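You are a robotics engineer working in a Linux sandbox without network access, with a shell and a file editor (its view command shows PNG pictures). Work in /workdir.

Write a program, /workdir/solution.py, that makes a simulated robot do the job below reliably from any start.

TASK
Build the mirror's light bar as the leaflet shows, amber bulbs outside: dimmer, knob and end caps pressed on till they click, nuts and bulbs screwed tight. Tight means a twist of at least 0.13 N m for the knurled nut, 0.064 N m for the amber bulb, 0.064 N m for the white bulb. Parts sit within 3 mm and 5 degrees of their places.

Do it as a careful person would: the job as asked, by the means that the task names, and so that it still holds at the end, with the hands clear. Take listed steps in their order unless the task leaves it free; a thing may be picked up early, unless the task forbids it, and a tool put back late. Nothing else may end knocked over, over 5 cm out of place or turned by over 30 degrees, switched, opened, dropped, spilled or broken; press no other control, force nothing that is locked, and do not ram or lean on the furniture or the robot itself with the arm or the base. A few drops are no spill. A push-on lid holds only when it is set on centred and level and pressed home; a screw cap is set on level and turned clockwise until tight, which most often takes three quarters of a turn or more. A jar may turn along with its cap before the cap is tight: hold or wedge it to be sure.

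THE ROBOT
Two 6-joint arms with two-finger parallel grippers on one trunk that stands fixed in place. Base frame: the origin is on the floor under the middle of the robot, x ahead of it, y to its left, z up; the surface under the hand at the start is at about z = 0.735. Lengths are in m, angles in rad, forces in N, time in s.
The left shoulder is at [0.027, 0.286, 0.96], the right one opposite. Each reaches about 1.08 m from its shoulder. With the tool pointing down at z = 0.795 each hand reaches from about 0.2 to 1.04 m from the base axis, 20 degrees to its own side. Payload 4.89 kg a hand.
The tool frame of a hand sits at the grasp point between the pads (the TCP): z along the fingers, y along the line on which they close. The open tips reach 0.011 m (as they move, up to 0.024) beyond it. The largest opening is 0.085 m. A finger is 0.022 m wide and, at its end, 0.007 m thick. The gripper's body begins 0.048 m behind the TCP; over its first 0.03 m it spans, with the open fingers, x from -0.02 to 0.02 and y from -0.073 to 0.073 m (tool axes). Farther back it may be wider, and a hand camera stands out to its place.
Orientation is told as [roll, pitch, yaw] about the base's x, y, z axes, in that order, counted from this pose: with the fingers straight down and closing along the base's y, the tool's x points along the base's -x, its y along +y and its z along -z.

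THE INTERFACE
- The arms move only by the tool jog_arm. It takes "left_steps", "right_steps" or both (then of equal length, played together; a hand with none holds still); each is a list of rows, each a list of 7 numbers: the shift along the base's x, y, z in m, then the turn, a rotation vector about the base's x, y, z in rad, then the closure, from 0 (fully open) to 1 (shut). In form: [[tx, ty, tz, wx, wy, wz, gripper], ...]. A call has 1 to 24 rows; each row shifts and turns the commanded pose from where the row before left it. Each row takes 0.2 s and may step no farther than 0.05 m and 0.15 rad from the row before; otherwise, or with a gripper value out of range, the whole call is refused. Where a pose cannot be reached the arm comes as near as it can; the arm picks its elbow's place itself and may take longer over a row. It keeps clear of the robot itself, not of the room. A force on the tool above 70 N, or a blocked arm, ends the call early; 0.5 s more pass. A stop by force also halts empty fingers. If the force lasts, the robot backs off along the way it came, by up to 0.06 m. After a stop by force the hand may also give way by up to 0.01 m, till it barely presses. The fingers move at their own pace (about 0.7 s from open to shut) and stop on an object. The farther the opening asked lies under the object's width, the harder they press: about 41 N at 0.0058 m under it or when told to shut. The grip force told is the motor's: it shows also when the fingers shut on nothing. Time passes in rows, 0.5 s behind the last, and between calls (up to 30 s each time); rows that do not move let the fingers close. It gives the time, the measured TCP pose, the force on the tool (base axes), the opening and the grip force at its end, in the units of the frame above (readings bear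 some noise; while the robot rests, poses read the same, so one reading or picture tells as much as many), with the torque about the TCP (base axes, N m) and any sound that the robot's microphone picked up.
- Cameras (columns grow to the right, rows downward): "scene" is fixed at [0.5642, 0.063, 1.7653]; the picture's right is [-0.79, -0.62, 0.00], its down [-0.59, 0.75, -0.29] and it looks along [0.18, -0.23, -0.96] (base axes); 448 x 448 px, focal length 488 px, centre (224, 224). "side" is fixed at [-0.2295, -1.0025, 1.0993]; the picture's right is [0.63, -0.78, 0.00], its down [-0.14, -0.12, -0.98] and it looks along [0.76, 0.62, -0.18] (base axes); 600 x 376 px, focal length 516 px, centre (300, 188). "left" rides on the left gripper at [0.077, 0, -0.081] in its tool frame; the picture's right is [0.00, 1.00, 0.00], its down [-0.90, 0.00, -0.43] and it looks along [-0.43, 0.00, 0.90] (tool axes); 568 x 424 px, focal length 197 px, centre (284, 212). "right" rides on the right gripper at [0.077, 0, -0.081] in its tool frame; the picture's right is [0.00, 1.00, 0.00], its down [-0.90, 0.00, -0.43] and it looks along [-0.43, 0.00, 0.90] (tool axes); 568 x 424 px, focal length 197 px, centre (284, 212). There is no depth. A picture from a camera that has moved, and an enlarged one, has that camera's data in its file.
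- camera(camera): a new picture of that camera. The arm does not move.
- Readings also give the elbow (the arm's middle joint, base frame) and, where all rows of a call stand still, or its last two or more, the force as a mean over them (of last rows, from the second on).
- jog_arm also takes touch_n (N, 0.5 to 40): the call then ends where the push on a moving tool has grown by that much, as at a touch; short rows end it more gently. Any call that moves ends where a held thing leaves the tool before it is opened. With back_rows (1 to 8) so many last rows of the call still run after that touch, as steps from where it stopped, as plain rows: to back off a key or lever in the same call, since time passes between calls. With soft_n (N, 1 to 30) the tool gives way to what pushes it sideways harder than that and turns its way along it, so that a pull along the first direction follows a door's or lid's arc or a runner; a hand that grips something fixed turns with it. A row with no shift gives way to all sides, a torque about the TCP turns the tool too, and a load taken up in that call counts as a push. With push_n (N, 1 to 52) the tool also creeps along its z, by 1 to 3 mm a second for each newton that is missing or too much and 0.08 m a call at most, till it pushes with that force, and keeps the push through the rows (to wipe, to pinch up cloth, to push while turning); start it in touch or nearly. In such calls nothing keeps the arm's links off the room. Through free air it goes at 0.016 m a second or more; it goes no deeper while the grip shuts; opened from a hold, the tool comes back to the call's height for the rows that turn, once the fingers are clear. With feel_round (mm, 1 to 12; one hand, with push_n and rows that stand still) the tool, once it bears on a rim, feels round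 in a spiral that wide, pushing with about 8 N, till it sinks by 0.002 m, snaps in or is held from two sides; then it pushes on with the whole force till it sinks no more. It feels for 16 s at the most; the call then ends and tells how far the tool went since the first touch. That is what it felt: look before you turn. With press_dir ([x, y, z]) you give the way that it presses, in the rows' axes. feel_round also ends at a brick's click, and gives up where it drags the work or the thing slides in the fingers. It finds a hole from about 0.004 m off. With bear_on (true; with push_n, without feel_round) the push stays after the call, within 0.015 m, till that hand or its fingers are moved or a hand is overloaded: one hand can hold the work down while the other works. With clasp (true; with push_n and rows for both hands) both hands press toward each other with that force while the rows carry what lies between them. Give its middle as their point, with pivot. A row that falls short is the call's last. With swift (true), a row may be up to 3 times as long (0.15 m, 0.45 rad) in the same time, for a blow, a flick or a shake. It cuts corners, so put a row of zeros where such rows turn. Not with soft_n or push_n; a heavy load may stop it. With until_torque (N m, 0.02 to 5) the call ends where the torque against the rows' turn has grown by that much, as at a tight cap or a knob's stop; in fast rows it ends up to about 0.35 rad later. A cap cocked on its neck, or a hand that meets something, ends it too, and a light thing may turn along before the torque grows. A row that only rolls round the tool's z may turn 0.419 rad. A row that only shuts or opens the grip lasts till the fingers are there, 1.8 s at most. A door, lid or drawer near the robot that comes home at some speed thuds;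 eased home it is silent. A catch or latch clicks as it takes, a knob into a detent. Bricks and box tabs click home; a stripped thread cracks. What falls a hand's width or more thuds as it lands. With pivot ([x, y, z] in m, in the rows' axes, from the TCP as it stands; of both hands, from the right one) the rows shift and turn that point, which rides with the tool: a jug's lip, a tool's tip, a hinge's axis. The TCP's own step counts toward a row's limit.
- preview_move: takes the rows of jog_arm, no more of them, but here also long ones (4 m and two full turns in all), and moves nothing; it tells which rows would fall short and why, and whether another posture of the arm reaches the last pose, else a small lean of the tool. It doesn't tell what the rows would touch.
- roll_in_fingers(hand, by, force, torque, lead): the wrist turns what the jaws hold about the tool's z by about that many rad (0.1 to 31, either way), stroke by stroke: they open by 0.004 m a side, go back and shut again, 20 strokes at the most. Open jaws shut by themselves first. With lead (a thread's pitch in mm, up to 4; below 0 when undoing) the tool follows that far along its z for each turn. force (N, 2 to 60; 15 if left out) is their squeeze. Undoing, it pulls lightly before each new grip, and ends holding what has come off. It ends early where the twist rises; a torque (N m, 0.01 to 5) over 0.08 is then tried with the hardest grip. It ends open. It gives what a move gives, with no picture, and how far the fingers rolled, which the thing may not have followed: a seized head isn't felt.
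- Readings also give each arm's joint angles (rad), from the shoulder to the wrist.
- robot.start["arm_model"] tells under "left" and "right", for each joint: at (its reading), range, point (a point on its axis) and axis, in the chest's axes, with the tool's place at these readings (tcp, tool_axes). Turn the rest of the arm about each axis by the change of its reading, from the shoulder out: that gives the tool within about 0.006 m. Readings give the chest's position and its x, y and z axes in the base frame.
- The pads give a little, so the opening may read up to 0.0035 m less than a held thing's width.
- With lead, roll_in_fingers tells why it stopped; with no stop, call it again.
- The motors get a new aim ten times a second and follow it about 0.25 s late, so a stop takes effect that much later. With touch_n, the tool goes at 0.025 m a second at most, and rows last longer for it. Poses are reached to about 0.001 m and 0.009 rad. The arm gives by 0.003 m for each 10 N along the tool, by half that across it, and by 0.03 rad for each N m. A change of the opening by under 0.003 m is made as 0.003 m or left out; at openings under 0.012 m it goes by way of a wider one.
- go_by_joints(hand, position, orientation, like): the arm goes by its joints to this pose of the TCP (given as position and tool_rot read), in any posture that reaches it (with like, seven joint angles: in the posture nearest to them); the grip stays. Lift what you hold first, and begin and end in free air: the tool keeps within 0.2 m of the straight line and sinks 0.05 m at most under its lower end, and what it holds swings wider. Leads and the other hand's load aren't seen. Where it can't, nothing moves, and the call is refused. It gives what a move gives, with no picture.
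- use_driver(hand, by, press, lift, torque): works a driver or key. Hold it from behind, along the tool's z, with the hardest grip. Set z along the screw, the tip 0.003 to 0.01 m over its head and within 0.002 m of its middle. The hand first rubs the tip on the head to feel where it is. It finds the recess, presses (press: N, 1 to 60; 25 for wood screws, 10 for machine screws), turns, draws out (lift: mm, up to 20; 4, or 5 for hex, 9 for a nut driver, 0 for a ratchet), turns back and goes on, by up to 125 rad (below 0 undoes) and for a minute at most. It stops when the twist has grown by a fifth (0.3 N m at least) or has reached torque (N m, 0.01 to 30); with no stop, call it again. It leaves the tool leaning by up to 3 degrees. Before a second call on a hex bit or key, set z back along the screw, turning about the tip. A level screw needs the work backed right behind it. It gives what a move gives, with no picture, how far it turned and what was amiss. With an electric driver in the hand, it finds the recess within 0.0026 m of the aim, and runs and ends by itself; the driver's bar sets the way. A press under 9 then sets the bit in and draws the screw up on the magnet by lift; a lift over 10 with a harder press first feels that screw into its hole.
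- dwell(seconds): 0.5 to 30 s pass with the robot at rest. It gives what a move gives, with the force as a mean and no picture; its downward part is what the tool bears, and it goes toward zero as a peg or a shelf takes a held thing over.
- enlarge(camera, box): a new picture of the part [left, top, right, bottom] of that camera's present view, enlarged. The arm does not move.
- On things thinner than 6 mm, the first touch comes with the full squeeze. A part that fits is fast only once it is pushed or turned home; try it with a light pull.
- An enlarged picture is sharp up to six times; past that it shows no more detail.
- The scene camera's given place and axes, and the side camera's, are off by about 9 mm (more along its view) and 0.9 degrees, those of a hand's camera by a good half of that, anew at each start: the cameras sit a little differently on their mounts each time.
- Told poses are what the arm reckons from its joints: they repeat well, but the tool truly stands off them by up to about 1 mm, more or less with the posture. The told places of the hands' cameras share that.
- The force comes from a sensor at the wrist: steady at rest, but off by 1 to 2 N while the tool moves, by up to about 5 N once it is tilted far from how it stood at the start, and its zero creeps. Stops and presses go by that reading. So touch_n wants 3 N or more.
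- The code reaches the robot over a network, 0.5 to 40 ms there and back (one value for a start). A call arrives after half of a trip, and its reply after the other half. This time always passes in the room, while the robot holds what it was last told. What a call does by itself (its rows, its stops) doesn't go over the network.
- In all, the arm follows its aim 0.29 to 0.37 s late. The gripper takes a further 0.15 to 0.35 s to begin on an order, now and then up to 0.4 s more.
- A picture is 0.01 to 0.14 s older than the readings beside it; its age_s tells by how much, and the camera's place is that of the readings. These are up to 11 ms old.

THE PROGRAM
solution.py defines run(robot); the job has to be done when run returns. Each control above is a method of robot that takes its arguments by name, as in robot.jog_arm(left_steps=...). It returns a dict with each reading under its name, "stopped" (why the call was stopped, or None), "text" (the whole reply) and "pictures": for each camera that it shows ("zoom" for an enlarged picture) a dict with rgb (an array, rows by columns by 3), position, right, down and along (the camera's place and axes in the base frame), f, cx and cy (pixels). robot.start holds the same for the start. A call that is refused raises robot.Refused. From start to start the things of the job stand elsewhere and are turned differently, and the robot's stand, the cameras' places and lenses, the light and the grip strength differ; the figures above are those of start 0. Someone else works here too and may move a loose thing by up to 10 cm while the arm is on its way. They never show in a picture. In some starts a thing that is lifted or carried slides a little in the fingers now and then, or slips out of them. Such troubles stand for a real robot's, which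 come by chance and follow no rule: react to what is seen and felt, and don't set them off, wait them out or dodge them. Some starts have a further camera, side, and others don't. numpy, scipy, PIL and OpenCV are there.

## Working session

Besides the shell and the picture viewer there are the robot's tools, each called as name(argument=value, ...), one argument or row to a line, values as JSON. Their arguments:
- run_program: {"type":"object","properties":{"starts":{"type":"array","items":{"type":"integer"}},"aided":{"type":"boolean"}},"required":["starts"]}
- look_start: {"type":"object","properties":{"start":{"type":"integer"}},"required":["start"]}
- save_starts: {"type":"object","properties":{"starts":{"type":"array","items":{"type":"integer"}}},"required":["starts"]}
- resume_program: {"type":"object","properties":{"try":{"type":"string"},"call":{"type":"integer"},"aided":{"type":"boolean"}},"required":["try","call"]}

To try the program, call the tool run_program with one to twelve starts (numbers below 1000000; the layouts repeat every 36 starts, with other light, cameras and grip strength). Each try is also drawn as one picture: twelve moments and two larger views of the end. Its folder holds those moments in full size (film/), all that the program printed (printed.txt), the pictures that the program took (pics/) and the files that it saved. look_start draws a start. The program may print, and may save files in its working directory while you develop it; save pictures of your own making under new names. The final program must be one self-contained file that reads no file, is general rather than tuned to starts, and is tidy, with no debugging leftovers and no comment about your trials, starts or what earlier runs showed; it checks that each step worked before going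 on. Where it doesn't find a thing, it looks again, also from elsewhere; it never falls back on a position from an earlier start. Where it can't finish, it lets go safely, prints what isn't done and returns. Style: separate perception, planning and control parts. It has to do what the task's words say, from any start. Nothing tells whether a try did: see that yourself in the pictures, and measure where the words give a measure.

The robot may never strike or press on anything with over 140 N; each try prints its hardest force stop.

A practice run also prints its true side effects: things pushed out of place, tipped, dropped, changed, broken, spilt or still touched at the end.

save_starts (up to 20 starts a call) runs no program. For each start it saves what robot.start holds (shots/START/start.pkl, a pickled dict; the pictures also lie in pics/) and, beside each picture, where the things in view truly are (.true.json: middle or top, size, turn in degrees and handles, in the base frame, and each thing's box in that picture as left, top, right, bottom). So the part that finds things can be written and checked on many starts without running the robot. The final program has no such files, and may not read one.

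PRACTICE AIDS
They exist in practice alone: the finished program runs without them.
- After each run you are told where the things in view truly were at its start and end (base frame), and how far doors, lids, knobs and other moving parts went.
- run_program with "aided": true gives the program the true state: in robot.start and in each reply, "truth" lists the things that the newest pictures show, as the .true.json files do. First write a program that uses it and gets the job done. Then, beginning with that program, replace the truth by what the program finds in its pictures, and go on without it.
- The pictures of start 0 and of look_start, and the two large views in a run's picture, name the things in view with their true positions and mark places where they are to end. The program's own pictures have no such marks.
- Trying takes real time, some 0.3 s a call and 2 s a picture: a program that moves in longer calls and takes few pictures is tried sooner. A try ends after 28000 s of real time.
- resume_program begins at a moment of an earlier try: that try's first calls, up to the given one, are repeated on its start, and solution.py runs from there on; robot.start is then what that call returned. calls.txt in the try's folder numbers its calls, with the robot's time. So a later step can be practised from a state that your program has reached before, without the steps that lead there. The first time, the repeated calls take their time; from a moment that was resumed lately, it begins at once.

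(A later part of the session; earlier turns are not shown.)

```bash
cd /workdir; cat src/24_parts.py src/26_calibrate.py src/28_scene.py
```

```text
@dataclass(eq=False)
class Thing:
    kind: str
    pose: np.ndarray
    merit: float = 1.0

    @property
    def shape(self):
        return SHAPES[self.kind]

    @property
    def middle(self):
        return apply(self.pose, self.shape.middle)

    @property
    def points(self):
        return apply(self.pose, self.shape.points)

    @property
    def upright(self):
        return self.pose[2, 2] > 0.9

    def solids(self, tone=None):
        return self.shape.at(self.pose, tone)

    def overlaps(self, other):
        """Whether one of the two has its middle, or much of its main piece, within the other's main piece."""
        def inside(a, b):
            points = apply(inverse(b.pose) @ a.pose, (a.shape.solids[0].points + a.shape.middle) / 2)
            planes = b.shape.solids[0].planes
            return np.mean(np.all(points @ planes[:, :3].T + planes[:, 3] < 0, 1)) > 0.15
        return inside(self, other) or inside(other, self)


def lattice(xs, ys, zs):
    return np.array(list(itertools.product(xs, ys, zs))) * MM


def bulb_marks(tint):
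    return [(tint, lathe([(14, 4), (8, 12)], count=10), 1), ("white", lathe([(5, -20), (4, -32)], count=6), 0.6)]


# Points within each kind of part, with the tint that pictures show there and its weight; below 0: they don't show it.
MARKS = {
    "cover": [("bare", lattice(np.linspace(-180, 180, 19), (-20, 20), (20,)), -1)],
    "rack": [("wood", lattice(np.linspace(-144, 144, 19), (-14, 14), (22,)), 1)],
    "dimmer": [("green", lattice((-17, -8, 0, 8, 17), (-9, 0, 9), (4, 9, 14)), 1)],
    "cap": [("black", lattice((-24, -12, 0, 12, 24), (-4, 4), (5, 14, 23)), 1)],
    "nut": [("brass", lathe([(5, 4), (5, 10)], count=8), 1)],
    "knob": [("black", lathe([(8, 4), (8, 12)], count=8), 1)],
    "sleeve": [("black", lathe([(14.5, 7), (14.5, 15)], count=12), 1)],
    "rosette": [("brass", circle(18.8, 6, count=20), 1), ("brass", circle(4, 5, count=6), -0.7)],
    "amber bulb": bulb_marks("amber"),
    "white bulb": bulb_marks("white"),
}


def resting(kind, roll):
    """A part's pose on the bench, with its middle over the origin, when it is rolled about its own x axis."""
    axes, shape = turn(EX * roll), SHAPES[kind]
    return pose(np.r_[-(axes @ shape.middle)[:2], -(shape.points @ axes.T)[:, 2].min()], axes)


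# How each kind may rest on the bench: the roll, the number of headings to try over a full turn, and how likely it is.
RESTS = {
    "dimmer": [(90 * DEG, 24, 1.0), (0, 24, 0.95)],
    "cap": [(90 * DEG, 24, 1.0), (0, 24, 1.0)],
    "nut": [(0, 1, 1.0), (90 * DEG, 12, 0.85)],
    "knob": [(0, 1, 1.0), (90 * DEG, 12, 0.85)],
    "sleeve": [(0, 1, 1.0), (90 * DEG, 24, 0.9)],
    "rosette": [(0, 1, 1.0)],
    "amber bulb": [(90 * DEG - BULB_LEAN, 24, 1.0)],
    "white bulb": [(90 * DEG - BULB_LEAN, 24, 1.0)],
}


def tint_map(masks, tint, grid, height):
    """Where all of some views show a tint in their masked pixels, on a level plane over the bench."""
    lack, count = np.zeros((2, *grid.shape), np.float32)
    for view, mask in masks.items():
        pixels = grid.pixels(view, TABLE + height)
        seen = view.sample(mask, pixels, nearest=True)
        lack += (1 - view.sample(view.tints[tint], pixels)) ** 2 * seen
        count += seen
    return (1 - np.sqrt(lack / np.maximum(count, 1))) * (count > 0)


def stencil(grid, points):
    """A filter that takes the mean over some places around a cell."""
    cells = np.round(points[:, :2] / grid.cell).astype(int)
    reach = np.abs(cells).max()
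    kernel = np.zeros((2 * reach + 1,) * 2, np.float32)
    np.add.at(kernel, tuple((cells + reach).T), 1 / len(cells))
    return kernel


def guess_parts(masks, kind, grid):
    """Guesses at parts of a kind: where their tints fill their footprint, but not its surroundings."""
    guesses = []
    for roll, headings, likely in RESTS[kind]:
        rest = resting(kind, roll)
        height = apply(rest, SHAPES[kind].middle)[2]
        maps = {tint: tint_map(masks, tint, grid, height) for tint in {mark[0] for mark in MARKS[kind]}}
        rim, outward = SHAPES[kind].solids[0].moved(rest).outline(lambda points: points[:, :2], 0.004)
        marks = [(tint, apply(rest, points), weight) for tint, points, weight in MARKS[kind]]
        marks.append((marks[0][0], rim + 0.007 * np.c_[outward, 0 * rim[:, 0]], -sum(max(m[2], 0) for m in marks)))
        yaws = np.arange(headings) * 2 * np.pi / headings
        scores = np.array([sum(weight * correlate(maps[tint], stencil(grid, points @ turn(UP * yaw).T))
                               for tint, points, weight in marks) for yaw in yaws])
        for cell in grid.peaks(scores.max(0), 0.15, 0.012, 40):
            yaw = yaws[scores[(slice(None), *cell)].argmax()]
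            for reverse in (0, np.pi) if kind == "dimmer" and roll else (0,):
                guesses.append(Thing(kind, flat(grid.xy[cell], yaw + reverse) @ rest, likely))
    return guesses


def settle_guess(views, guess):
    """Shift and turn a guess over the bench to where its outline has the most contrast."""
    shifts = lattice(range(-12, 13, 2), range(-12, 13, 2), (0,))
    about, scored = pose(guess.middle), []
    for yaw in (0,) if guess.upright and guess.kind not in ("cap", "dimmer") else np.arange(-3, 4) * 14 * DEG:
        place, score = about @ pose(axes=turn(UP * yaw)) @ inverse(about) @ guess.pose, np.zeros(len(shifts))
        for view in best_views(views, guess, 4):
            points, normals, tones = visible_outline(view, guess.shape, inverse(view.camera) @ place, [])
            if len(points):
                pixels = view.project(apply(place, points)[:, None] + shifts)
                step = normals[:, None] * max(0.002 * view.scale(guess.middle), 2)
                score += np.clip(view.ink(pixels - step, tones) - view.ink(pixels + step, tones), 0, 0.3).mean(0)
        scored.append((score.max(), shifted(place, shifts[score.argmax()])))
    return Thing(guess.kind, max(scored, key=lambda pair: pair[0])[1])


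def purity(views, thing, others):
    """How well the pictures show a part's tints where it stands (0 to 1); None where no picture shows the place."""
    shares = []
    for view in views:
        hiding, eye = view.around(thing.points, others), view.camera[:3, 3]
        share = 1.0
        for tint, points, weight in MARKS[thing.kind]:
            points = apply(thing.pose, points)
            seen = view.shows(points)
            for solid in hiding:
                seen &= solid.entry(eye, points, 0.001) > 0.97
            if seen.mean() < 0.5:
                break
            found = view.sample(view.tints[tint], view.project(points[seen])).mean()
            share *= 1 - abs(weight) * (1 - found if weight > 0 else found)
        else:
            shares.append(share)
    return float(np.median(shares)) if shares else None


def best_views(views, thing, count):
    """The nearest views that show all of a part."""
    showing = [view for view in views if view.shows(thing.points[::7]).mean() > 0.9]
    return sorted(showing, key=lambda view: -view.scale(thing.middle))[:count]


# How far a part may be from a guess (shifts, then turns) when it rests on the bench, and when something props it up.
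ON_BENCH = (0.005, 0.005, 0.0003, 1e-5, 1e-5, 0.2)
PROPPED = (0.005, 0.005, 0.003, 0.15, 0.15, 0.3)


def refit_part(views, guess, others, reaches=(4, 3, 2, 1.5)):
    """A part fitted to the pictures from a guess; its merit tells how well edges and tints agree with it."""
    views = best_views(views, guess, 6)
    if not views:
        return Thing(guess.kind, guess.pose, 0.0)
    fitted = []
    for sigmas, likely in [(ON_BENCH, 1.0)] + [(PROPPED, 0.85)] * ("bulb" in guess.kind and len(views) > 1):
        place, fit = fit_on_bench(views, guess.shape, guess.pose, reaches, sigmas, others)
        pure = purity(views, Thing(guess.kind, place), others) or 0
        fitted.append(Thing(guess.kind, place, likely * fit.support * np.sqrt(pure) * (1 - 0.25 / len(views) ** 2)))
    return max(fitted, key=lambda thing: thing.merit)


# Black parts that only their holes tell top from bottom: the holes' places, and the half spans of the faces, in mm.
HOLED_FACES = {"cap": ((-17, 17), (25, 5)), "knob": ((0,), (7, 7))}


def hole_evidence(view, thing, others):
    """Above 0 if the picture shows holes in a part's bottom face, below 0 if it shows that face plain."""
    places, (long, short) = HOLED_FACES[thing.kind]
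    face, eye = apply(thing.pose, lattice(range(-long, long + 1, 2), range(-short, short + 1, 2), (0,))), view.camera[:3, 3]
    facing = unit(eye - face.mean(0)) @ -thing.pose[:3, 2]
    hidden = any((solid.entry(eye, face, 0.001) < 0.99).any() for solid in view.around(face, others))
    if facing < 0.25 or hidden or not view.shows(face).all():
        return 0.0
    light = view.smooth.mean(2)
    cores = np.vstack([circle(1.5, 0, x, count=8) for x in places]) + lattice(range(-3, 4), range(-3, 4), (0,))[:, None]
    darkest = view.sample(light, view.project(apply(thing.pose, cores))).mean(1).min()
    ratio = darkest / max(np.median(view.sample(light, view.project(face))), 1)
    return (1 - 2 * ramp(ratio, 0.65, 0.9)) * ramp(facing * view.scale(thing.middle), 200, 700)


def right_way_up(views, thing, others):
    """A part's pose, turned over if the pictures show its holes to be on the other side."""
    if thing.kind not in HOLED_FACES:
        return thing.pose
    over = Thing(thing.kind, thing.pose @ pose(2 * thing.shape.middle, turn(EX * np.pi)))
    evidence = sum(hole_evidence(view, over, others) - hole_evidence(view, thing, others) for view in views)
    return over.pose if evidence > 0.1 else thing.pose


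def find_long_part(views, kind, others):
    """The cover or the rack among other solids, or None."""
    guesses, fitted = [], []
    for guess, _ in long_part_guesses(views, kind):
        if len(guesses) < 10 and all(gap(guess, other) > 0.02 for other in guesses):
            guesses.append(guess)
            place, fit = fit_on_bench(views, SHAPES[kind], guess, (6, 3, 2, 1.5), others=others)
            if fit.support > 0.35:
                fitted.append(Thing(kind, place, fit.support * (purity(views, Thing(kind, place), others) or 0) ** 2))
    return max(fitted, key=lambda thing: thing.merit, default=None)


def find_parts(views, wanted, known, grid=BENCH):
    """The best matches to the wanted parts (a list of kinds) that stand apart from the known things."""
    others = [solid for thing in known for solid in thing.solids()]
    masks = {view: view.beside(others) for view in views}
    guesses = [guess for kind in set(wanted) for guess in guess_parts(masks, kind, grid)]
    guesses += [Thing(kind, rack.pose @ pose((x * MM, 0, RACK_TOP * MM + 0.04)))
                for rack in known if rack.kind == "rack" for x in RACK_HOLES for kind in set(wanted) if "bulb" in kind]
    fitted = []
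    for guess in guesses:
        if not any(map(guess.overlaps, known)) and (purity(best_views(views, guess, 6), guess, others) or 0) > 0.2:
            fitted.append(refit_part(views, settle_guess(views, guess), others))
            fitted[-1].merit *= guess.merit
    found, wanted = [], list(wanted)
    for thing in sorted(fitted, key=lambda thing: -thing.merit):
        if thing.merit > 0.4 and thing.kind in wanted and not any(map(thing.overlaps, found + known)):
            found.append(Thing(thing.kind, right_way_up(views, thing, others), thing.merit))
            wanted.remove(thing.kind)
    return found


def fit_held(view, kind, held):
    """Refine the pose of a part in the tool's frame. Between flat pads it can only slide along them. Gives the fit too."""
    shape, pivot = SHAPES[kind], pose(apply(held, np.zeros(3) if "bulb" in kind else SHAPES[kind].middle))
    wobble = 0.1 if "bulb" in kind else 0.01
    fingers = [Solid(points).moved(inverse(held)) for points in gripper_pieces(view.opening)[:6]]
    to_camera = inverse(view.mounts[view.hand])

    def placed(x):
        return pivot @ nudge(x) @ inverse(pivot) @ held

    fit = fit_edges([Sighting(view, shape, lambda x: to_camera @ placed(x), fingers, in_hand=True)],
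                    (0.003, 0.0005, 0.002, wobble, 0.1, wobble), np.array([3, 2, 1.2, 1]) * MM)
    return placed(fit.x), fit


def find_on_axis(views, kind, place, top, others):
    """A part that stands at a place, or up to `top` above it; its merit is the share of its outline that shows there."""
    fitted = []
    for height in np.arange(0, top + 0.002, 0.004):
        found, fit = fit_on_bench(views, SHAPES[kind], shifted(place, height * UP), (2.5, 1.5, 1.2),
                                  (0.001, 0.001, 0.001, 0.02, 0.02, 0.01), others)
        fitted.append(Thing(kind, found, fit.support * (fit.count > 15) - 3 * height))
    return max(fitted, key=lambda thing: thing.merit)


def socket_sightings(view, rail):
    """Pairs of a socket's mouth on the rail and the pixel where a dark hole shows near its expected place."""
    for x in SOCKETS:
        mouth = np.array([x, 0, SOCKET_TOP - 1]) * MM
        near = Grid(apply(rail, mouth) - 0.036, apply(rail, mouth) + 0.036, 0.001)
        for spot in near.peaks(hole_contrast(view, "rail", near), 0.2, 0.1, 1):
            yield mouth, view.project(np.r_[near.xy[spot], TABLE + mouth[2]])


def aim_camera(views, rail):
    """Correct one camera's mount roughly, so that the sockets' mouths agree among its views. Gives the rail's pose."""
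    mounts, hand = views[0].mounts, views[0].hand
    sigmas = np.array([0.006] * 3 + [0.01] * 3 + [0.01, 0.01, 0.0002, 0.02])
    mouths = [(view, *pair) for view in views for pair in socket_sightings(view, rail)]

    def misses(x):
        mount, place = mounts[hand] @ nudge(x * sigmas), slid(rail, (x * sigmas)[6:])
        return np.concatenate([x] + [(view.pixels(apply(inverse(view.tool @ mount) @ place, mouth)) - pixel) / 2
                                     for view, mouth, pixel in mouths])

    x = least_squares(misses, np.zeros(len(sigmas)), loss="soft_l1").x * sigmas
    mounts[hand] = mounts[hand] @ nudge(x)
    return slid(rail, x[6:])


def calibrate(views, things, reaches):
    """Fit the cameras' mounts and the poses of some long parts to the edges in all views. Gives the fit's support."""
    mounts = views[0].mounts

    def mount(x, hand):
        return mounts[hand] @ nudge(x[6 * HANDS.index(hand):])

    def place(x, k):
        return slid(things[k].pose, x[12 + 4 * k:])

    sightings = [Sighting(view, thing.shape, lambda x, v=view, k=k: inverse(v.tool @ mount(x, v.hand)) @ place(x, k),
                          things[0].shape.at(inverse(thing.pose) @ things[0].pose) if k else ())
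                 for view in views for k, thing in enumerate(things)]
    fit = fit_edges(sightings, ([0.005] * 3 + [0.01] * 3) * 2 + [0.01, 0.01, 0.0002, 0.02] * len(things),
                    np.array(reaches) * MM)
    mounts.update({hand: mount(fit.x, hand) for hand in {view.hand for view in views}})
    for k, thing in enumerate(things):
        thing.pose = place(fit.x, k)
    return fit.support


def morph(image, operation, size):
    """Open or close a map with a disc of some cells across."""
    return cv2.morphologyEx(image.astype(np.uint8), operation, cv2.getStructuringElement(cv2.MORPH_ELLIPSE, (size, size))) > 0


def map_bench(views, solids):
    """Two maps: the heights of whatever stands on the bench besides some known solids, and where the bench is firm."""
    masks = {view: morph(view.beside(solids), cv2.MORPH_ERODE, 7).astype(np.uint8) for view in views}

    def tally(height, slant=np.inf):
        seen, bare = np.zeros((2, *BENCH.shape), np.float32)
        for view, mask in masks.items():
            pixels, eye = BENCH.pixels(view, TABLE + height), view.camera[:3, 3]
            shown = view.sample(mask, pixels, nearest=True) * (eye[0] - BENCH.xy[..., 0] < slant * (eye[2] - TABLE))
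            seen += shown
            bare += shown * view.sample(view.tints["bare"], pixels)
        return seen, bare

    def covered(height):
        seen, bare = tally(height)
        return (seen > 0) & (bare < np.clip(0.3 * seen, 0.7, 1.5))

    def massive(cells):
        return binary_fill_holes(morph(morph(cells, cv2.MORPH_OPEN, 5), cv2.MORPH_CLOSE, 15))

    seen, bare = tally(0, slant=0.8)
    open_bench = morph(bare > 0.7 * np.maximum(seen, 1), cv2.MORPH_OPEN, 9)
    front = np.where(open_bench.any(0), open_bench.argmax(0), BENCH.shape[0])
    on_bench = np.arange(BENCH.shape[0])[:, None] >= grey_opening(front, size=121, mode="nearest") + 2
    marked = on_bench & covered(0)
    standing, heights = massive(marked), np.zeros(BENCH.shape, np.float32)
    for level in np.array([6, 12, 20, 30, 42, 56, 72, 90, 115, 145, 180]) * MM:
        heights[standing] = level
        standing &= massive(covered(level) & standing)
    return heights, on_bench & ~morph(marked, cv2.MORPH_CLOSE, 25)


class Scene:
    """What is known of the bench: the rail with the parts built on, the loose things and the clutter around them."""

    def __init__(self):
        self.rail = None
        self.built = []
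        self.loose = []
        self.clutter = np.full(BENCH.shape, 0.11, np.float32)
        self.firm = np.zeros(BENCH.shape, bool)
        self.overlooked = 0.0  # clutter up to this height is taken for marks and shadows

    @property
    def assembly(self):
        """The rail and the built parts, whose poses are kept in the rail's frame."""
        if self.rail is None:
            return []
        return [Thing("rail", self.rail)] + [Thing(part.kind, self.rail @ part.pose) for part in self.built]

    @property
    def rail_shape(self):
        """The rail with the built parts. Those that sit with some play only hide it; their edges are not used."""
        solids = list(SHAPES["rail"].solids)
        for part in self.built:
            sunk = shifted(part.pose, -0.004 * UP) if part.kind == "sleeve" else part.pose  # the socket shows inside it
            solids += part.shape.at(sunk, PLAIN if part.kind in ("cover", "rosette", "sleeve") else None)
        return Shape(solids, SHAPES["rail"].bores)

    def things(self, without=()):
        return self.assembly + [thing for thing in self.loose if thing not in without]

    def solids(self, without=()):
        return [solid for thing in self.things(without) for solid in thing.solids()]

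    def heights(self, without=(), added=()):
        heights = np.where(self.clutter > self.overlooked, self.clutter, 0)
        for solid in self.solids(without) + [solid for thing in added for solid in thing.solids()]:
            cells = BENCH.footprint(solid.points)
            tops = np.clip(solid.top(BENCH.xy[cells]), solid.points[:, 2].min(), solid.points[:, 2].max())
            heights[cells] = np.maximum(heights[cells], tops - TABLE)
        return heights
```

```bash
cd /workdir; cat src/40_arm.py src/42_space.py; sed -n 1,140p src/44_plan.py
```

```text
# ======================================================================================================================
# PLANNING
# ======================================================================================================================

def tool_axes(yaw, tilt=0.0):
    """The tool's axes when it points down, turned by yaw, then tilted about its closing line (camera up: positive)."""
    return turn(UP * yaw) @ DOWN @ turn(EY * tilt)


class Arm:
    """Kinematics of one arm in its usual posture (elbow up). The left arm is the mirror image of the right one."""

    def __init__(self, start, hand):
        model = start["arm_model"][hand]
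        self.mirror = np.array([1.0, 1.0 if hand == "right" else -1.0, 1.0])
        base, shoulder, _, elbow, wrist, bend, flange = np.array(model["point"])
        across, tcp = unit(model["axis"][1]), np.array(model["tcp"])
        self.base = base + start["chest position"]
        self.upper, self.fore = (np.linalg.norm(np.cross(b - a, across)) for a, b in ((shoulder, elbow), (elbow, wrist)))
        self.offset = abs((bend - base) @ across)
        self.link = abs((flange - bend) @ unit(model["axis"][5]))
        self.tool = abs((tcp - bend) @ unit(model["tool_axes"][2]))
        self.limits = np.delete(np.array(model["range"]), 2, 0) + np.array([[0.15, -0.1]] * 5 + [[0.08, -0.08]])
        self.limits[4] = 0.4, np.pi - 0.4

    def wrist(self, tools):
        """For tool poses of any leading shape: the wrist's centre, the base's angle and the axes of the wrist's links."""
        z = tools[..., :3, 2] * self.mirror
        centre = (tools[..., :3, 3] - self.base) * self.mirror - self.tool * z
        swing = np.arctan2(centre[..., 1], centre[..., 0]) - np.arcsin(
            np.minimum(self.offset / np.hypot(centre[..., 0], centre[..., 1]), 1))
        across = np.stack([-np.sin(swing), np.cos(swing), 0 * swing], -1)
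        return centre, swing, across, unit(np.cross(z, across))

    def wrist_skin(self, tools):
        """Points on the underside of the wrist's links."""
        centre, _, across, link = self.wrist(tools)
        middles = np.stack([centre - a * self.link * link - b * self.offset * across
                            for a, b in ((0, 0), (0.5, 0), (1, 0), (1, 0.5), (1, 1))], -2)
        around = 0.055 * unit(np.vstack([circle(1, 0, count=4), circle(1, -1, count=4), -UP]))
        return ((self.base + self.mirror * middles)[..., None, :] + around).reshape(*tools.shape[:-2], -1, 3)

    def solve(self, tools):
        """Joint angles for tool poses of any leading shape; NaN where a pose is out of reach."""
        x, z = tools[..., :3, 0] * self.mirror, tools[..., :3, 2] * self.mirror
        centre, swing, across, link = self.wrist(tools)
        with np.errstate(invalid="ignore"):
            ahead = np.cross(across, UP)
            wrist = centre - self.link * link
            out, high = np.sum(wrist * ahead, -1), wrist[..., 2]
            elbow = np.arccos((out ** 2 + high ** 2 - self.upper ** 2 - self.fore ** 2) / (2 * self.upper * self.fore))
            lift = np.arctan2(out, high) - np.arctan2(self.fore * np.sin(elbow), self.upper + self.fore * np.cos(elbow))
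            dip = np.arctan2(-link[..., 2], np.sum(link * ahead, -1))
            spin = np.arctan2(-np.sum(x * np.cross(z, link), -1), -np.sum(x * link, -1))
            joints = np.stack([swing, lift, elbow, lift + elbow - dip, np.arccos(np.sum(z * across, -1)), spin], -1)
            inside = np.all((joints >= self.limits[:, 0]) & (joints <= self.limits[:, 1]), -1)
        return np.where(inside[..., None], joints, np.nan)

    def reaches(self, tools):
        return np.isfinite(self.solve(tools)[..., 0])

    def forward(self, joints):
        """The tool's pose at some joint angles."""
        swing, lift, elbow, wrist, bend, spin = joints
        ahead = np.array([np.cos(swing), np.sin(swing), 0])
        across = np.cross(UP, ahead)
        at_elbow = self.upper * (np.sin(lift) * ahead + np.cos(lift) * UP)
        at_wrist = at_elbow + self.fore * (np.sin(lift + elbow) * ahead + np.cos(lift + elbow) * UP)
        dip = lift + elbow - wrist
        link = np.cos(dip) * ahead - np.sin(dip) * UP
        centre = at_wrist + self.offset * across + self.link * link
        z = np.cos(bend) * across + np.sin(bend) * np.cross(across, link)
        x = -np.cos(spin) * link - np.sin(spin) * np.cross(z, link)
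        x, z = x * self.mirror, z * self.mirror
        return pose(self.base + self.mirror * centre + self.tool * z, np.c_[x, np.cross(z, x), z])

    def sweep(self, start, goal, pace=1.0):
        """Tool poses along the straight way in joint space, at most `pace` times a row's step apart."""
        count = 2
        while True:
            shares = np.linspace(0, 1, count + 1)[1:, None]
            tools = [self.forward(q) for q in np.vstack([start, start + shares * (goal - start)])]
            worst = max(max(gap(a, b) / 0.045, np.linalg.norm(turn_vector(b @ inverse(a))) / 0.14)
                        for a, b in zip(tools, tools[1:]))
            if worst <= pace:
                return tools[1:]
            count = int(count * worst / pace) + 1


class Space:
    """How far any point is from the bench and from what stands on it, given a map of heights."""
    LEVELS = np.r_[np.arange(0, 48, 2), np.arange(48, 80, 4), np.arange(80, 140, 10), np.arange(140, 361, 20)] * MM

    def __init__(self, heights):
        self.heights = heights
        layers = [np.full(BENCH.shape, 0.3, np.float32)]
        for level, rise in zip(self.LEVELS, np.diff(self.LEVELS, prepend=-0.002)):
            beside = cv2.distanceTransform((heights <= max(level - rise / 2, 0)).astype(np.uint8), cv2.DIST_L2, 5)
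            layers.append(np.minimum((beside - 0.5) * BENCH.cell, layers[-1] + rise, dtype=np.float32))
        self.layers = np.stack(layers[1:], -1)

    def distance(self, points, bench_weight=1.0):
        """The distance from the bench itself counts `bench_weight` times: it is known best."""
        z = points[..., 2] - TABLE
        level = np.interp(z, self.LEVELS, np.arange(len(self.LEVELS)))
        below = np.minimum(level.astype(int), len(self.LEVELS) - 2)
        i, j = BENCH.index(points)
        low, high = self.layers[i, j, below], self.layers[i, j, below + 1]
        return np.minimum(low + (level - below) * (high - low) + np.maximum(z - self.LEVELS[-1], 0), bench_weight * z)

    def clearance(self, arm, tools, body, bench_weight=1.0):
        """For a stack of tool poses, the least distance of the wrist and of a body (points in the tool's frame)."""
        parts = np.array_split(tools, len(tools) // 200 + 1)
        return np.concatenate([self.distance(np.concatenate([apply(part, body), arm.wrist_skin(part)], 1),
                                             bench_weight).min(1) for part in parts])


def raised(arm, tool, height):
    """A tool pose lifted to a height, and drawn toward the arm's base as far as its reach needs."""
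    inward = unit((arm.base - tool[:3, 3]) * (1, 1, 0))
    for drawn in np.arange(0, 0.3, 0.01):
        lifted = shifted(tool, UP * max(height - tool[2, 3], 0) + drawn * inward)
        if arm.reaches(lifted):
            return lifted
    return tool


def plan_route(arm, space, joints, goal, body):
    """Tool poses along the lowest clear way from some joint angles to a goal; a pose comes twice at each corner."""
    start, end = arm.forward(joints), arm.solve(goal)
    if np.isnan(end[0]):
        raise Setback("a place is out of reach")
    ends = space.clearance(arm, np.array([start, goal]), body)
    routes = []
    for height in min(start[2, 3], goal[2, 3]) + np.array([0, 0.03, 0.06, 0.09, 0.13, 0.18, 0.25, 0.33]):
        corners = [arm.solve(raised(arm, tool, height)) for tool in (start, goal) if tool[2, 3] < height - 0.005]
        corners = [joints] + [q for q in corners if np.isfinite(q[0])] + [end]
        route = [tool for a, b in zip(corners, corners[1:]) for tool in arm.sweep(a, b) + [arm.forward(b)]]
        fine = np.array([tool for a, b in zip(corners, corners[1:]) for tool in arm.sweep(a, b, 0.3)])
        wanted = np.minimum.reduce([np.full(len(fine), 0.022)] + [
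            near - 0.003 + 0.3 * np.linalg.norm(fine[:, :2, 3] - tool[:2, 3], axis=1)
            for near, tool in zip(ends, (start, goal))])
        routes.append(((space.clearance(arm, fine, body) - wanted).min(), route))
        if routes[-1][0] >= 0:
            return route
    spare, route = max(routes, key=lambda r: r[0])
    if spare < -0.015:
        raise Setback("no clear way leads there")
    return route


def viewpoint(arm, space, target, choices, distance):
    """The first clear tool pose in reach, with one of the given axes, whose camera has the target in free view."""
    line = np.array([-np.sin(0.27), 0, np.cos(0.27)])
    inward = unit((arm.base - target) * (1, 1, 0))
    tools = np.array([pose(target + share * distance * inward - axes @ (CAMERA_ON_TOOL[:3, 3] + distance * line), axes)
                      for share in (0, 0.15, 0.3, 0.45, 0.6) for axes in choices])
    seen = np.array([apply(inverse(tool @ CAMERA_ON_TOOL), target) for tool in tools])
    across, down = seen[:, 0] / seen[:, 2], seen[:, 1] / seen[:, 2]
    tools = tools[arm.reaches(tools) & (np.abs(across) < 0.7) & (down > -0.65) & (down < 0.15)]
    tools = tools[space.clearance(arm, tools, gripper_skin(FULL_OPENING)) > 0.015] if len(tools) else tools
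    return tools[0] if len(tools) else None


def vantage(arm, space, tool, body, screens, targets):
    """A clear pose a little away from a tool pose, whose camera sees some points past the solids that ride on the tool."""
    x, y, z = tool[:3, :3].T
    shifts = lattice((0, -25, -50, -75, 25), (0, -50, 50, -100, 100), (0, -35, -70, -110)) @ np.array([x, y, z])
    shifts = np.vstack([shifts + up * UP for up in (0, 0.025, 0.06)])
    tools = np.array([shifted(tool, shift) for shift in shifts])
    in_tool = (targets - tools[:, None, :3, 3]) @ tool[:3, :3]
    in_camera = apply(inverse(CAMERA_ON_TOOL), in_tool.reshape(-1, 3))
    across, down = (in_camera[:, :2] / np.maximum(in_camera[:, 2:], 1e-3)).T
    seen = (np.abs(across) < 0.88) & (down > -0.8) & (down < 0.48)
    for solid in screens:
        seen &= solid.entry(CAMERA_ON_TOOL[:3, 3], in_tool.reshape(-1, 3), 0.003) > 1
    sight = unit(apply(tools, CAMERA_ON_TOOL[None, :3, 3]) - targets)
    along = targets + np.array([0.006, 0.012, 0.02, 0.03, 0.045, 0.065, 0.09])[:, None, None, None] * sight
    open_above = np.all(along[..., 2] > TABLE + space.heights[BENCH.index(along)], 0)
    seen = seen.reshape(len(tools), -1)
    costs = np.linalg.norm(shifts, axis=1) / 0.15 - 3 * seen.mean(1) - 2 * (seen & open_above).mean(1)
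    usable = arm.reaches(tools) & (space.clearance(arm, tools, body) > 0.012)
    if not usable.any():
        raise Setback("there is no place to look from")
    return tools[usable][costs[usable].argmin()]


@dataclass
class Fitting:
    """How a kind of part goes on; heights are in mm above its seat."""
    entry: float  # where it first meets the rail's pins, studs or sockets
    most_tilt: float  # of the tool that brings it, in degrees
    clicks: bool = False
    thread: float = 0.0  # where its thread takes
    lead: float = 0.0
    torque: float = 0.0


FITTINGS = {
    "dimmer": Fitting(8, 1, clicks=True),
    "cover": Fitting(32, 26),
    "nut": Fitting(11, 1, thread=5, lead=0.8, torque=0.18),
    "knob": Fitting(11, 1, clicks=True),
    "cap": Fitting(11, 1, clicks=True),
    "rosette": Fitting(29, 26),
    "sleeve": Fitting(19, 38),
    "bulb": Fitting(20, 76, thread=8.4, lead=2.8, torque=0.1),
}


@dataclass
class Seat:
    """A part's place in the rail's frame, in mm."""
    kind: str
    x: float
    height: float

    @property
    def fitting(self):
        return FITTINGS[self.kind.split()[-1]]

    @property
    def pose(self):
        return pose((self.x * MM, 0, self.height * MM), turn(UP * np.pi / 2) if self.kind == "cap" else None)

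    def __str__(self):
        return f"the {self.kind} at {self.x:+.0f} mm"


# The leaflet's steps, in their order.
LEAFLET = [
    [Seat("dimmer", 0, BASE_TOP)],
    [Seat("cover", 0, BASE_TOP)],
    [Seat("nut", x, COVER_TOP) for x in STUDS],
    [Seat("knob", 0, COVER_TOP + 3)] + [Seat("cap", x, BASE_TOP) for x in CAP_PLACES],
    [Seat("rosette", x, COVER_TOP) for x in SOCKETS],
    [Seat("sleeve", x, COVER_TOP + 10) for x in SOCKETS],
    [Seat(f"{colour} bulb", x, 110) for colour, x in zip(("amber", "white", "white", "amber"), SOCKETS)],
]

BOXES = ("dimmer", "cap", "cover")
TILTS = np.array([0, -12, 12, -25, 25, -37, 37, -45, 45, -53, 53]) * DEG
YAWS = np.arange(24) * 15 * DEG
TIP_ROOM = 0.0018
HOVER = 0.045


@dataclass
class Move:
    """How a hand takes a part (`grasp` is the tool's pose in the part's frame) and where it brings it.

    With a seat, the part is fitted there; otherwise it is set down at the goal, or pulled there over the bench.
    """
    thing: Thing
    hand: str
    grasp: np.ndarray
    width: float
    opening: float
    cost: float
    goal: np.ndarray = None
    seat: Seat = None
    pulled: bool = False


def grip_axes(thing):
    """Axes of the tool whose pads would lie flat on a part, or touch it on a diameter."""
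    axes = thing.pose[:3, :3]
    if "bulb" in thing.kind:
        every = [turn(UP * yaw) @ turn(EX * roll * DEG) @ tool_axes(0, tilt)
                 for yaw in YAWS for roll in (0, -18, 18, -28, 28) for tilt in TILTS]
        return [a for a in every if abs(a[:, 1] @ axes[:, 2]) < 0.42]
    if thing.kind in BOXES:
        sides = {"cover": (1,), "dimmer": (0, 1), "cap": (0, 1, 2)}[thing.kind]
        yaws = [heading(sign * axes[:, k]) - np.pi / 2 for k in sides if abs(axes[2, k]) < 0.5 for sign in (1, -1)]
    elif abs(axes[2, 2]) > 0.7:
        yaws = YAWS
    else:
        yaws = heading(axes[:, 2]) + np.array([0, np.pi])
    return [tool_axes(yaw, tilt) for yaw in yaws for tilt in TILTS]


def grips(thing, up):
    """Triples (tool pose, width, cost) of grips whose tips stay off the ground, now and when `up` points up."""
    main, points, centre = apply(thing.pose, thing.shape.solids[0].points), thing.points, thing.middle
    deepest = 0.6 * thing.shape.middle[2]
    choices = [(shift * MM, deepest) for shift in (range(-100, 101, 20) if thing.kind == "cover" else (0, -4.5, 4.5))]
    if "bulb" in thing.kind:
        centre, deepest, choices = thing.pose[:3, 3], 0.014, [(0, 0.014), (0, 0.005)]
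    floors = [(normal, (points @ normal).min() + TIP_ROOM) for normal in (UP, thing.pose[:3, :3] @ up)]
    least = -0.003 if thing.kind in BOXES and floors[1][0][2] < 0.5 else 0.002
    for axes, (shift, depth) in itertools.product(grip_axes(thing), choices):
        x, y, z = axes.T
        width = 2 * GLOBE * MM if "bulb" in thing.kind else round(np.ptp(main @ y), 3)
        start = centre + shift * (unit(x * (1, 1, 0)) if thing.kind == "cover" else x)
        for normal, level in floors:
            corner = start @ normal - 0.011 * abs(normal @ x) - (width / 2 + 0.0105) * abs(normal @ y)
            depth = min(depth, (corner - level) / max(-normal @ z, 0.05))
        if depth > least:
            off_centre = (shift / 0.06) ** 2 if thing.kind == "cover" else abs(shift) / 0.02
            cost = (0.6 * (angle_between(z, -UP) / (45 * DEG)) ** 2 + 2 * abs(y[2]) + off_centre
                    + ramp(depth, min(deepest, 0.008), 0.0) + ramp(depth, 0.002, -0.003))
            if "bulb" in thing.kind and not thing.upright:
                cost += 1.5 * ramp(x @ thing.pose[:3, 2], -0.25, 0.0)  # the globe would hide the base from the camera
            yield pose(start + (depth - finger_reach(width)) * z, axes), width, cost


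def way_out(tools):
    """The direction in which open fingers leave a part: as nearly upward as they can without brushing it."""
    closing = tools[..., :3, 1]
    return unit(UP - closing * closing[..., 2:])


def strain(arm, tools, rise):
    """A cost for working at some tool poses and above them; infinite where that is out of reach."""
    joints, above = arm.solve(tools), arm.solve(shifted(tools, rise))
    cost = ramp(np.minimum(joints[..., 2], above[..., 2]), 0.75, 0.25) + 0.5 * ramp(np.abs(joints[..., 5]), 1.4, 3.0)
    return np.where(np.isfinite(cost), cost, np.inf)


def crowding(arm, space, tools, opening):
    """A cost for having the open gripper at some tool poses; infinite where it would touch something."""
    body = gripper_skin(round(opening, 3))
    room = np.minimum(space.clearance(arm, tools, body, 5),
                      space.clearance(arm, shifted(tools, 0.02 * way_out(tools)), body, 5))
    return np.where(room > 0.0008, 3 * ramp(room, 0.008, 0.0) ** 2, np.inf)
```

```bash
cd /workdir; sed -n 141,340p src/44_plan.py; cat src/60_hand.py
```

```text
def picks(arms, space, thing, up):
    """The ways to take a part that are in reach and clear, the best first."""
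    options, moves = list(grips(thing, up)), []
    for (hand, arm), width in itertools.product(arms.items(), {width for _, width, _ in options}):
        tools, costs = (np.array([option[k] for option in options if option[1] == width]) for k in (0, 2))
        costs = costs + strain(arm, tools, HOVER * way_out(tools))
        tools, costs = tools[np.isfinite(costs)], costs[np.isfinite(costs)]
        if len(tools):
            openings = width + np.array([0.014, 0.007])
            extra = np.array([crowding(arm, space, tools, opening) for opening in openings]) + [[0], [0.5]]
            moves += [Move(thing, hand, inverse(thing.pose) @ tool, width, openings[k], cost)
                      for tool, k, cost in zip(tools, extra.argmin(0), costs + extra.min(0)) if np.isfinite(cost)]
    return sorted(moves, key=lambda move: move.cost)


def deliveries(arms, space, moves, goals, most_tilt, rise):
    """For each goal that one of the moves can take its part to, the best such move."""
    best = {}
    for hand, width in {(move.hand, move.width) for move in moves}:
        own = [move for move in moves if (move.hand, move.width) == (hand, width)]
        tools = np.array(goals)[:, None] @ np.array([move.grasp for move in own])
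        tilts = np.arccos(np.clip(-tools[..., 2, 2], -1, 1))
        costs = [move.cost for move in own] + strain(arms[hand], tools, rise * UP) + 0.6 * (tilts / (45 * DEG)) ** 2
        costs[(tilts > most_tilt) | (np.abs(tools[..., 2, 1]) > 0.6)] = np.inf
        ranked = np.argsort(costs, axis=1)[:, :max(1200 // len(goals), 6)]
        pairs = [(g, m) for g, row in enumerate(ranked) for m in row if np.isfinite(costs[g, m])]
        if pairs:
            extras = crowding(arms[hand], space, shifted([tools[pair] for pair in pairs], 0.005 * UP), width + 0.007)
            for (g, m), extra in zip(pairs, extras):
                if costs[g, m] + extra < (best[g].cost if g in best else np.inf):
                    best[g] = replace(own[m], cost=costs[g, m] + extra, goal=goals[g])
    return sorted(best.values(), key=lambda move: move.cost)


def laid(thing, up):
    """A part's pose on the bench, with its middle over the origin, when the direction `up` of its own frame is up."""
    axes = Rotation.align_vectors([UP], [up])[0].as_matrix()
    return pose(np.r_[-(axes @ thing.shape.middle)[:2], -(thing.shape.points @ axes.T)[:, 2].min()], axes)


def next_ups(thing):
    """Directions of a part's own frame that may be up when it is set down again, the more useful first."""
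    now = thing.pose[2, :3]
    if "bulb" in thing.kind:
        spins = YAWS[::6] if thing.upright else [heading(now)]
        return [turn(UP * spin) @ (np.cos(BULB_LEAN), 0, np.sin(BULB_LEAN)) for spin in spins]
    if now[2] < -0.7:
        return [EY, -EY]
    return [UP] if thing.upright else [UP, unit(now * (1, 1, 0))]


def outward(rail, seat):
    """The direction from the rail's middle toward a seat."""
    return np.sign(seat.x) * rail[:3, 0]


class Planner:
    """Finds the next move that brings one part nearer to its seat. After setbacks it varies its choice of grip."""

    def __init__(self, arms, scene, thing, setbacks=0):
        self.arms, self.scene, self.thing, self.setbacks = arms, scene, thing, setbacks
        self.space = Space(scene.heights([thing]))

    def picks(self, thing, up):
        chance, spread = np.random.default_rng(self.setbacks), np.clip(self.setbacks - 1, 0, 3)
        moves = picks(self.arms, self.space, thing, up)
        return sorted((replace(move, cost=move.cost + spread * chance.random()) for move in moves), key=lambda m: m.cost)

    def to_seat(self, thing, seat):
        """The best move straight to the seat, or None."""
        if not (thing.upright or "bulb" in thing.kind):
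            return None
        goals = [self.scene.rail @ seat.pose @ pose(axes=turn(UP * yaw))
                 for yaw in ((0, np.pi) if thing.kind in BOXES else YAWS)]
        if thing.kind == "cover":
            goals = [min(goals, key=lambda goal: angle_between(goal[:3, 0], thing.pose[:3, 0]))]
        moves = self.picks(thing, UP)
        groups = [(moves, goals)]
        if thing.kind == "cap":  # the fingers are wider than a cap, and must not stand out toward the cover
            groups = [([move for move in moves if (goal @ move.grasp - goal)[:3, 3] @ outward(self.scene.rail, seat) > 0.003],
                       [goal]) for goal in goals]
        found = [replace(move, seat=seat) for group in groups for move in deliveries(
            self.arms, self.space, *group, seat.fitting.most_tilt * DEG, seat.fitting.entry * MM + 0.03)]
        return min(found, key=lambda move: move.cost, default=None)

    def spots(self, near, kept_free=None):
        """Places on the bench, outside a zone to be kept free, with room for the part and for the fingers around it."""
        radius = np.linalg.norm(self.thing.shape.points - self.thing.shape.middle, axis=1).max()
        usable = self.scene.firm if kept_free is None else self.scene.firm & ~BENCH.footprint(kept_free)
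        firm = cv2.distanceTransform(usable.astype(np.uint8), cv2.DIST_L2, 5) * BENCH.cell
        room = np.minimum(self.space.layers[..., 0], firm + 0.008) - radius
        merit = np.minimum(room, 0.045) - 0.1 * np.linalg.norm(BENCH.xy - near, axis=-1)
        return [BENCH.xy[cell] for cell in BENCH.peaks(np.where(room > 0.014, merit, -1).astype(np.float32), -0.5, 0.03, 8)]

    def to_bench(self, moves, up, spots):
        """Those of some moves that can set the part down at one of the spots, the best first."""
        rest, ranked = laid(self.thing, up), []
        for rank, spot in enumerate(spots):
            found = deliveries(self.arms, self.space, moves, [flat(spot, yaw) @ rest for yaw in YAWS], 56 * DEG, HOVER)
            round_one = up @ UP > 0.9 and self.thing.kind not in BOXES
            ranked += [replace(move, cost=move.cost + 0.15 * rank) for move in found[:1 if round_one else 24]]
            if len(ranked) >= 40:
                break
        return sorted(ranked, key=lambda move: move.cost)

    def aside(self, kept_free):
        """A move that takes the part out of a zone, or None."""
        up = next_ups(self.thing)[-1]
        moves = self.picks(self.thing, up)[:150]
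        return next(iter(self.to_bench(moves, up, self.spots((0.66, self.thing.middle[1]), kept_free))), None)

    def toward(self, seat, thing=None, stops=2):
        """The first of the moves that lead to the seat by way of so many stops at most, with their whole cost; or None."""
        thing = thing or self.thing
        best = self.to_seat(thing, seat)
        if not stops or thing.kind == "cover" or (best and best.cost < 4):
            return best
        spots = self.spots((0.66, apply(self.scene.rail, seat.pose[:3, 3])[1] / 3))
        for further, up in itertools.product(range(stops), next_ups(thing)):
            tried = []
            for move in self.to_bench(self.picks(thing, up)[:150], up, spots):
                if len(tried) >= (5 if further else 10) or (best and best.cost < move.cost + 3):
                    break
                if all(gap(move.goal, other) > 0.02 or np.linalg.norm(turn_vector(move.goal @ inverse(other))) > 0.7
                       for other in tried):
                    tried.append(move.goal)
                    rest = self.toward(seat, Thing(thing.kind, move.goal), further)
                    if rest and (not best or move.cost + rest.cost + 1.5 < best.cost):
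                        best = replace(move, cost=move.cost + rest.cost + 1.5)
            if best and best.cost < 9:
                break
        return best


def pull(arms, scene, cover):
    """A move that draws the cover nearer with a finger in each of two of its holes, whatever lies in between; or None."""
    space = Space(scene.heights([thing for thing in scene.loose if thing.kind != "rack"]))
    inward = cover.pose[:3, 1] * -np.sign(cover.pose[0, 1])
    shifts = np.arange(0, 0.12, 0.01)[:, None] * inward
    needed = next((k for k, shift in enumerate(shifts) if any(
        move.cost < 3.5 for move in picks(arms, space, Thing("cover", shifted(cover.pose, shift)), UP)[:1])), len(shifts))
    moves = []
    for (hand, arm), along, tilt, side in itertools.product(arms.items(), (*STUDS, 0), np.array([25, 35, 45]) * DEG, (1, -1)):
        axes, depth = tool_axes(heading(side * inward), side * tilt), 0.021 * np.sin(tilt) * np.cos(tilt)
        corner = apply(cover.pose, (along * MM, 0, COVER_HEIGHT * MM - depth)) + inward * depth / np.tan(2 * tilt)
        tool = pose(corner + 0.011 * side * axes[:, 0] - finger_reach(FULL_OPENING) * axes[:, 2], axes)
        tools = np.array([shifted(tool, shift) for shift in shifts[:needed + 2]])
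        costs = strain(arm, tools, 0.025 * UP)
        if np.isfinite(costs[0]):
            last = np.cumprod(np.isfinite(costs + crowding(arm, space, tools, FULL_OPENING))).sum() - 1
            moves += [Move(cover, hand, inverse(cover.pose) @ tool, 0, FULL_OPENING, costs[0] + tilt - last,
                           shifted(cover.pose, shifts[last]), pulled=True)] if last > 1 else []
    return min(moves, key=lambda move: move.cost, default=None)


def make_room(arms, scene, thing, zone):
    """A move that takes one of a part's neighbours, the nearest if it can, out of a zone around it; or None."""
    cells = BENCH.footprint(zone)
    inside = [other for other in scene.loose if other is not thing and other.kind not in ("rack", "cover")
              and cells[BENCH.index(other.points)].any()]
    inside.sort(key=lambda other: np.linalg.norm(other.middle - thing.middle))
    return next(filter(None, (Planner(arms, scene, other).aside(zone) for other in inside)), None)


def next_move(arms, scene, seats, setbacks):
    """The next move toward filling some seats, or None. Parts and seats are paired from right to left where that works."""
    pairs = []
    for kind in {seat.kind for seat in seats}:
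        things = sorted((thing for thing in scene.loose if thing.kind == kind), key=lambda thing: thing.middle[1])
        places = sorted((seat for seat in seats if seat.kind == kind), key=lambda seat: (scene.rail @ seat.pose)[1, 3])
        pairs += [((abs(i - k), gap(thing.pose, scene.rail @ seat.pose)), thing, seat)
                  for (i, thing), (k, seat) in itertools.product(enumerate(things), enumerate(places))]
    pairs.sort(key=lambda pair: pair[0])
    for scene.overlooked, (_, thing, seat) in itertools.product((0.0, 0.013), pairs):
        if move := Planner(arms, scene, thing, setbacks).toward(seat):
            return move
    for thing in dict.fromkeys(pair[1] for pair in pairs):
        move = pull(arms, scene, thing) if thing.kind == "cover" else None
        zone = (thing.points[:, None] + circle(70, 0, count=8)).reshape(-1, 3)
        if move:
            fingers = apply(move.goal @ move.grasp, np.vstack(gripper_pieces(FULL_OPENING)[:6]))
            swept = np.vstack([thing.points, apply(move.goal, thing.shape.points), fingers])
            zone = (swept[:, None] + circle(10, 0, count=8)).reshape(-1, 3)
        if move := make_room(arms, scene, thing, zone) or move:
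            return move
    return None


def screwing_grip(arms, space, thing):
    """The best grip from straight above on a part that stands on its thread."""
    moves = [move for move in picks(arms, space, thing, UP) if move.grasp[2, 2] < -0.999 and np.hypot(*move.grasp[:2, 3]) < MM]
    if not moves:
        raise Setback(f"no hand can turn the {thing.kind}")
    return moves[0]


# ======================================================================================================================
# CONTROL
# ======================================================================================================================

WIDE_BOX = [95, 36, 473, 318]
SQUEEZE = 0.008  # how far under a part's width the fingers are asked to go
GIVE = 0.0003  # how far the arm yields for each newton
TOUCH = 4.0


class Link:
    """The robot, with its newest readings and what is known of its cameras' mounts."""

    def __init__(self, robot):
        self.robot, self.reply = robot, robot.start
        self.mounts = {name: CAMERA_ON_TOOL for name in HANDS}
        self.clicked = False

    def move(self, control, **arguments):
        """Work a control. Gives the reason for an early stop, or None."""
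        try:
            self.reply = getattr(self.robot, control)(**arguments)
        except self.robot.Refused as refusal:
            raise Setback(f"the robot refused {control}: {refusal}") from None
        for sound in re.findall("snap|click|pop", str(self.reply.get("heard"))):
            self.clicked = sound != "pop"
        return self.reply["stopped"]


class Hand:
    """One arm with its gripper and its camera. `move` is the move under way while it holds a part at the pose `held`."""

    def __init__(self, link, name):
        self.link, self.name = link, name
        self.arm = Arm(link.robot.start, name)
        self.side = 1 if name == "left" else -1
        self.asked = FULL_OPENING
        self.move = self.held = None

    def reading(self, what):
        return np.array(self.link.reply[f"{self.name}_{what}"], float)

    @property
    def tool(self):
        return pose(self.reading("position"), Rotation.from_euler("xyz", self.reading("tool_rot")).as_matrix() @ DOWN)

    @property
    def opening(self):
        return float(self.reading("opening"))

    @property
    def body(self):
        """Points on the gripper and on its load, in the tool's frame."""
        load = apply(self.held, self.move.thing.shape.skin) if self.move else np.zeros((0, 3))
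        return np.vstack([gripper_skin(round(self.opening, 3)), load])

    @property
    def screens(self):
        """The solids that may stand between the camera and what it is to see, in the tool's frame."""
        load = self.move.thing.shape.at(self.held) if self.move else []
        return [Solid(points) for points in gripper_pieces(self.opening)[:7]] + load

    def check_hold(self):
        if self.move and not -0.0045 < self.opening - self.move.width < 0.004:
            kind, self.move = self.move.thing.kind, None
            raise Setback(f"the {kind} is not between the fingers")

    def jog(self, tools, **options):
        """Pass through tool poses, a row for each. Gives the reason for an early stop, or None."""
        path, closure = [self.tool, *tools], float(np.clip(1 - self.asked / FULL_OPENING, 0, 1))
        rows = [[*map(float, b[:3, 3] - a[:3, 3]), *map(float, turn_vector(b @ inverse(a))), closure]
                for a, b in zip(path, path[1:])]
        for first in range(0, len(rows), 24):
            stop = self.link.move("jog_arm", **{f"{self.name}_steps": rows[first:first + 24]}, **options)
            self.check_hold()
            if stop:
                return stop
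        return None

    def stay(self, rows, **options):
        return self.jog([self.tool] * rows, **options)

    def line(self, goal, step=0.015, **options):
        start = self.tool
        shift, twist = goal[:3, 3] - start[:3, 3], turn_vector(goal @ inverse(start))
        count = int(max(np.linalg.norm(shift) / step, np.linalg.norm(twist) / 0.1)) + 1
        return self.jog([pose(start[:3, 3] + share * shift, turn(share * twist) @ start[:3, :3])
                         for share in np.r_[np.linspace(0, 1, count + 1)[1:], 1]], **options)

    def rise(self, height):
        """Go up, as far as the arm reaches, without brushing what is between the fingers."""
        way = UP if self.move else way_out(self.tool)
        goals = [shifted(self.tool, share * height * way) for share in (1, 0.8, 0.6, 0.4)]
        self.line(next((goal for goal in goals if self.arm.reaches(goal)), goals[-1]))

    def travel(self, goal, space):
        route = plan_route(self.arm, space, np.delete(self.reading("joint angles"), 2), goal, self.body)
        if stop := self.jog(route + [goal]):
            raise Setback(f"the {self.name} arm was stopped on its way: {stop}")

    def park(self, space):
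        place = pose((0.42, self.side * 0.57, 1.08), DOWN)
        if gap(self.tool, place) > 0.03:
            self.travel(place, space)

    def feel_to(self, goal):
        """Go straight to a pose, but stop at a touch. Gives whether there was one."""
        return bool(self.line(goal, 0.005, touch_n=TOUCH))

    def push(self, force, **options):
        """Push down till a force is reached, then ease off."""
        for _ in range(3):
            self.stay(8, push_n=force, press_dir=[0, 0, -1], **options)
            if options or self.reading("wrist_force")[2] > 0.88 * force:
                break
        for _ in range(3):
            if (left := self.reading("wrist_force")[2]) > TOUCH:
                self.line(shifted(self.tool, left * GIVE * UP))

    def set_opening(self, opening):
        opening = min(opening, FULL_OPENING)
        if opening != self.asked:
            self.asked = opening
            self.stay(2)

    def grip(self, move, held):
        self.set_opening(move.width - SQUEEZE)
        self.move, self.held = move, held
        self.check_hold()

    def release(self, opening):
        self.move = None
        self.set_opening(opening)

    def screw(self, fitting):
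        """Turn what the fingers hold till it is tight. They end open."""
        self.move = None
        for _ in range(5):
            stop = self.link.move("roll_in_fingers", hand=self.name, by=25, force=20, torque=fitting.torque, lead=fitting.lead)
            self.asked = self.opening
            if "torque asked" in str(stop):
                return
        raise Setback("a thread does not come tight")

    def look(self, box=WIDE_BOX):
        picture = self.link.robot.enlarge(camera=self.name, box=box)["pictures"]["zoom"]
        return View(picture, self.name, self.tool, self.opening, self.link.mounts)
```

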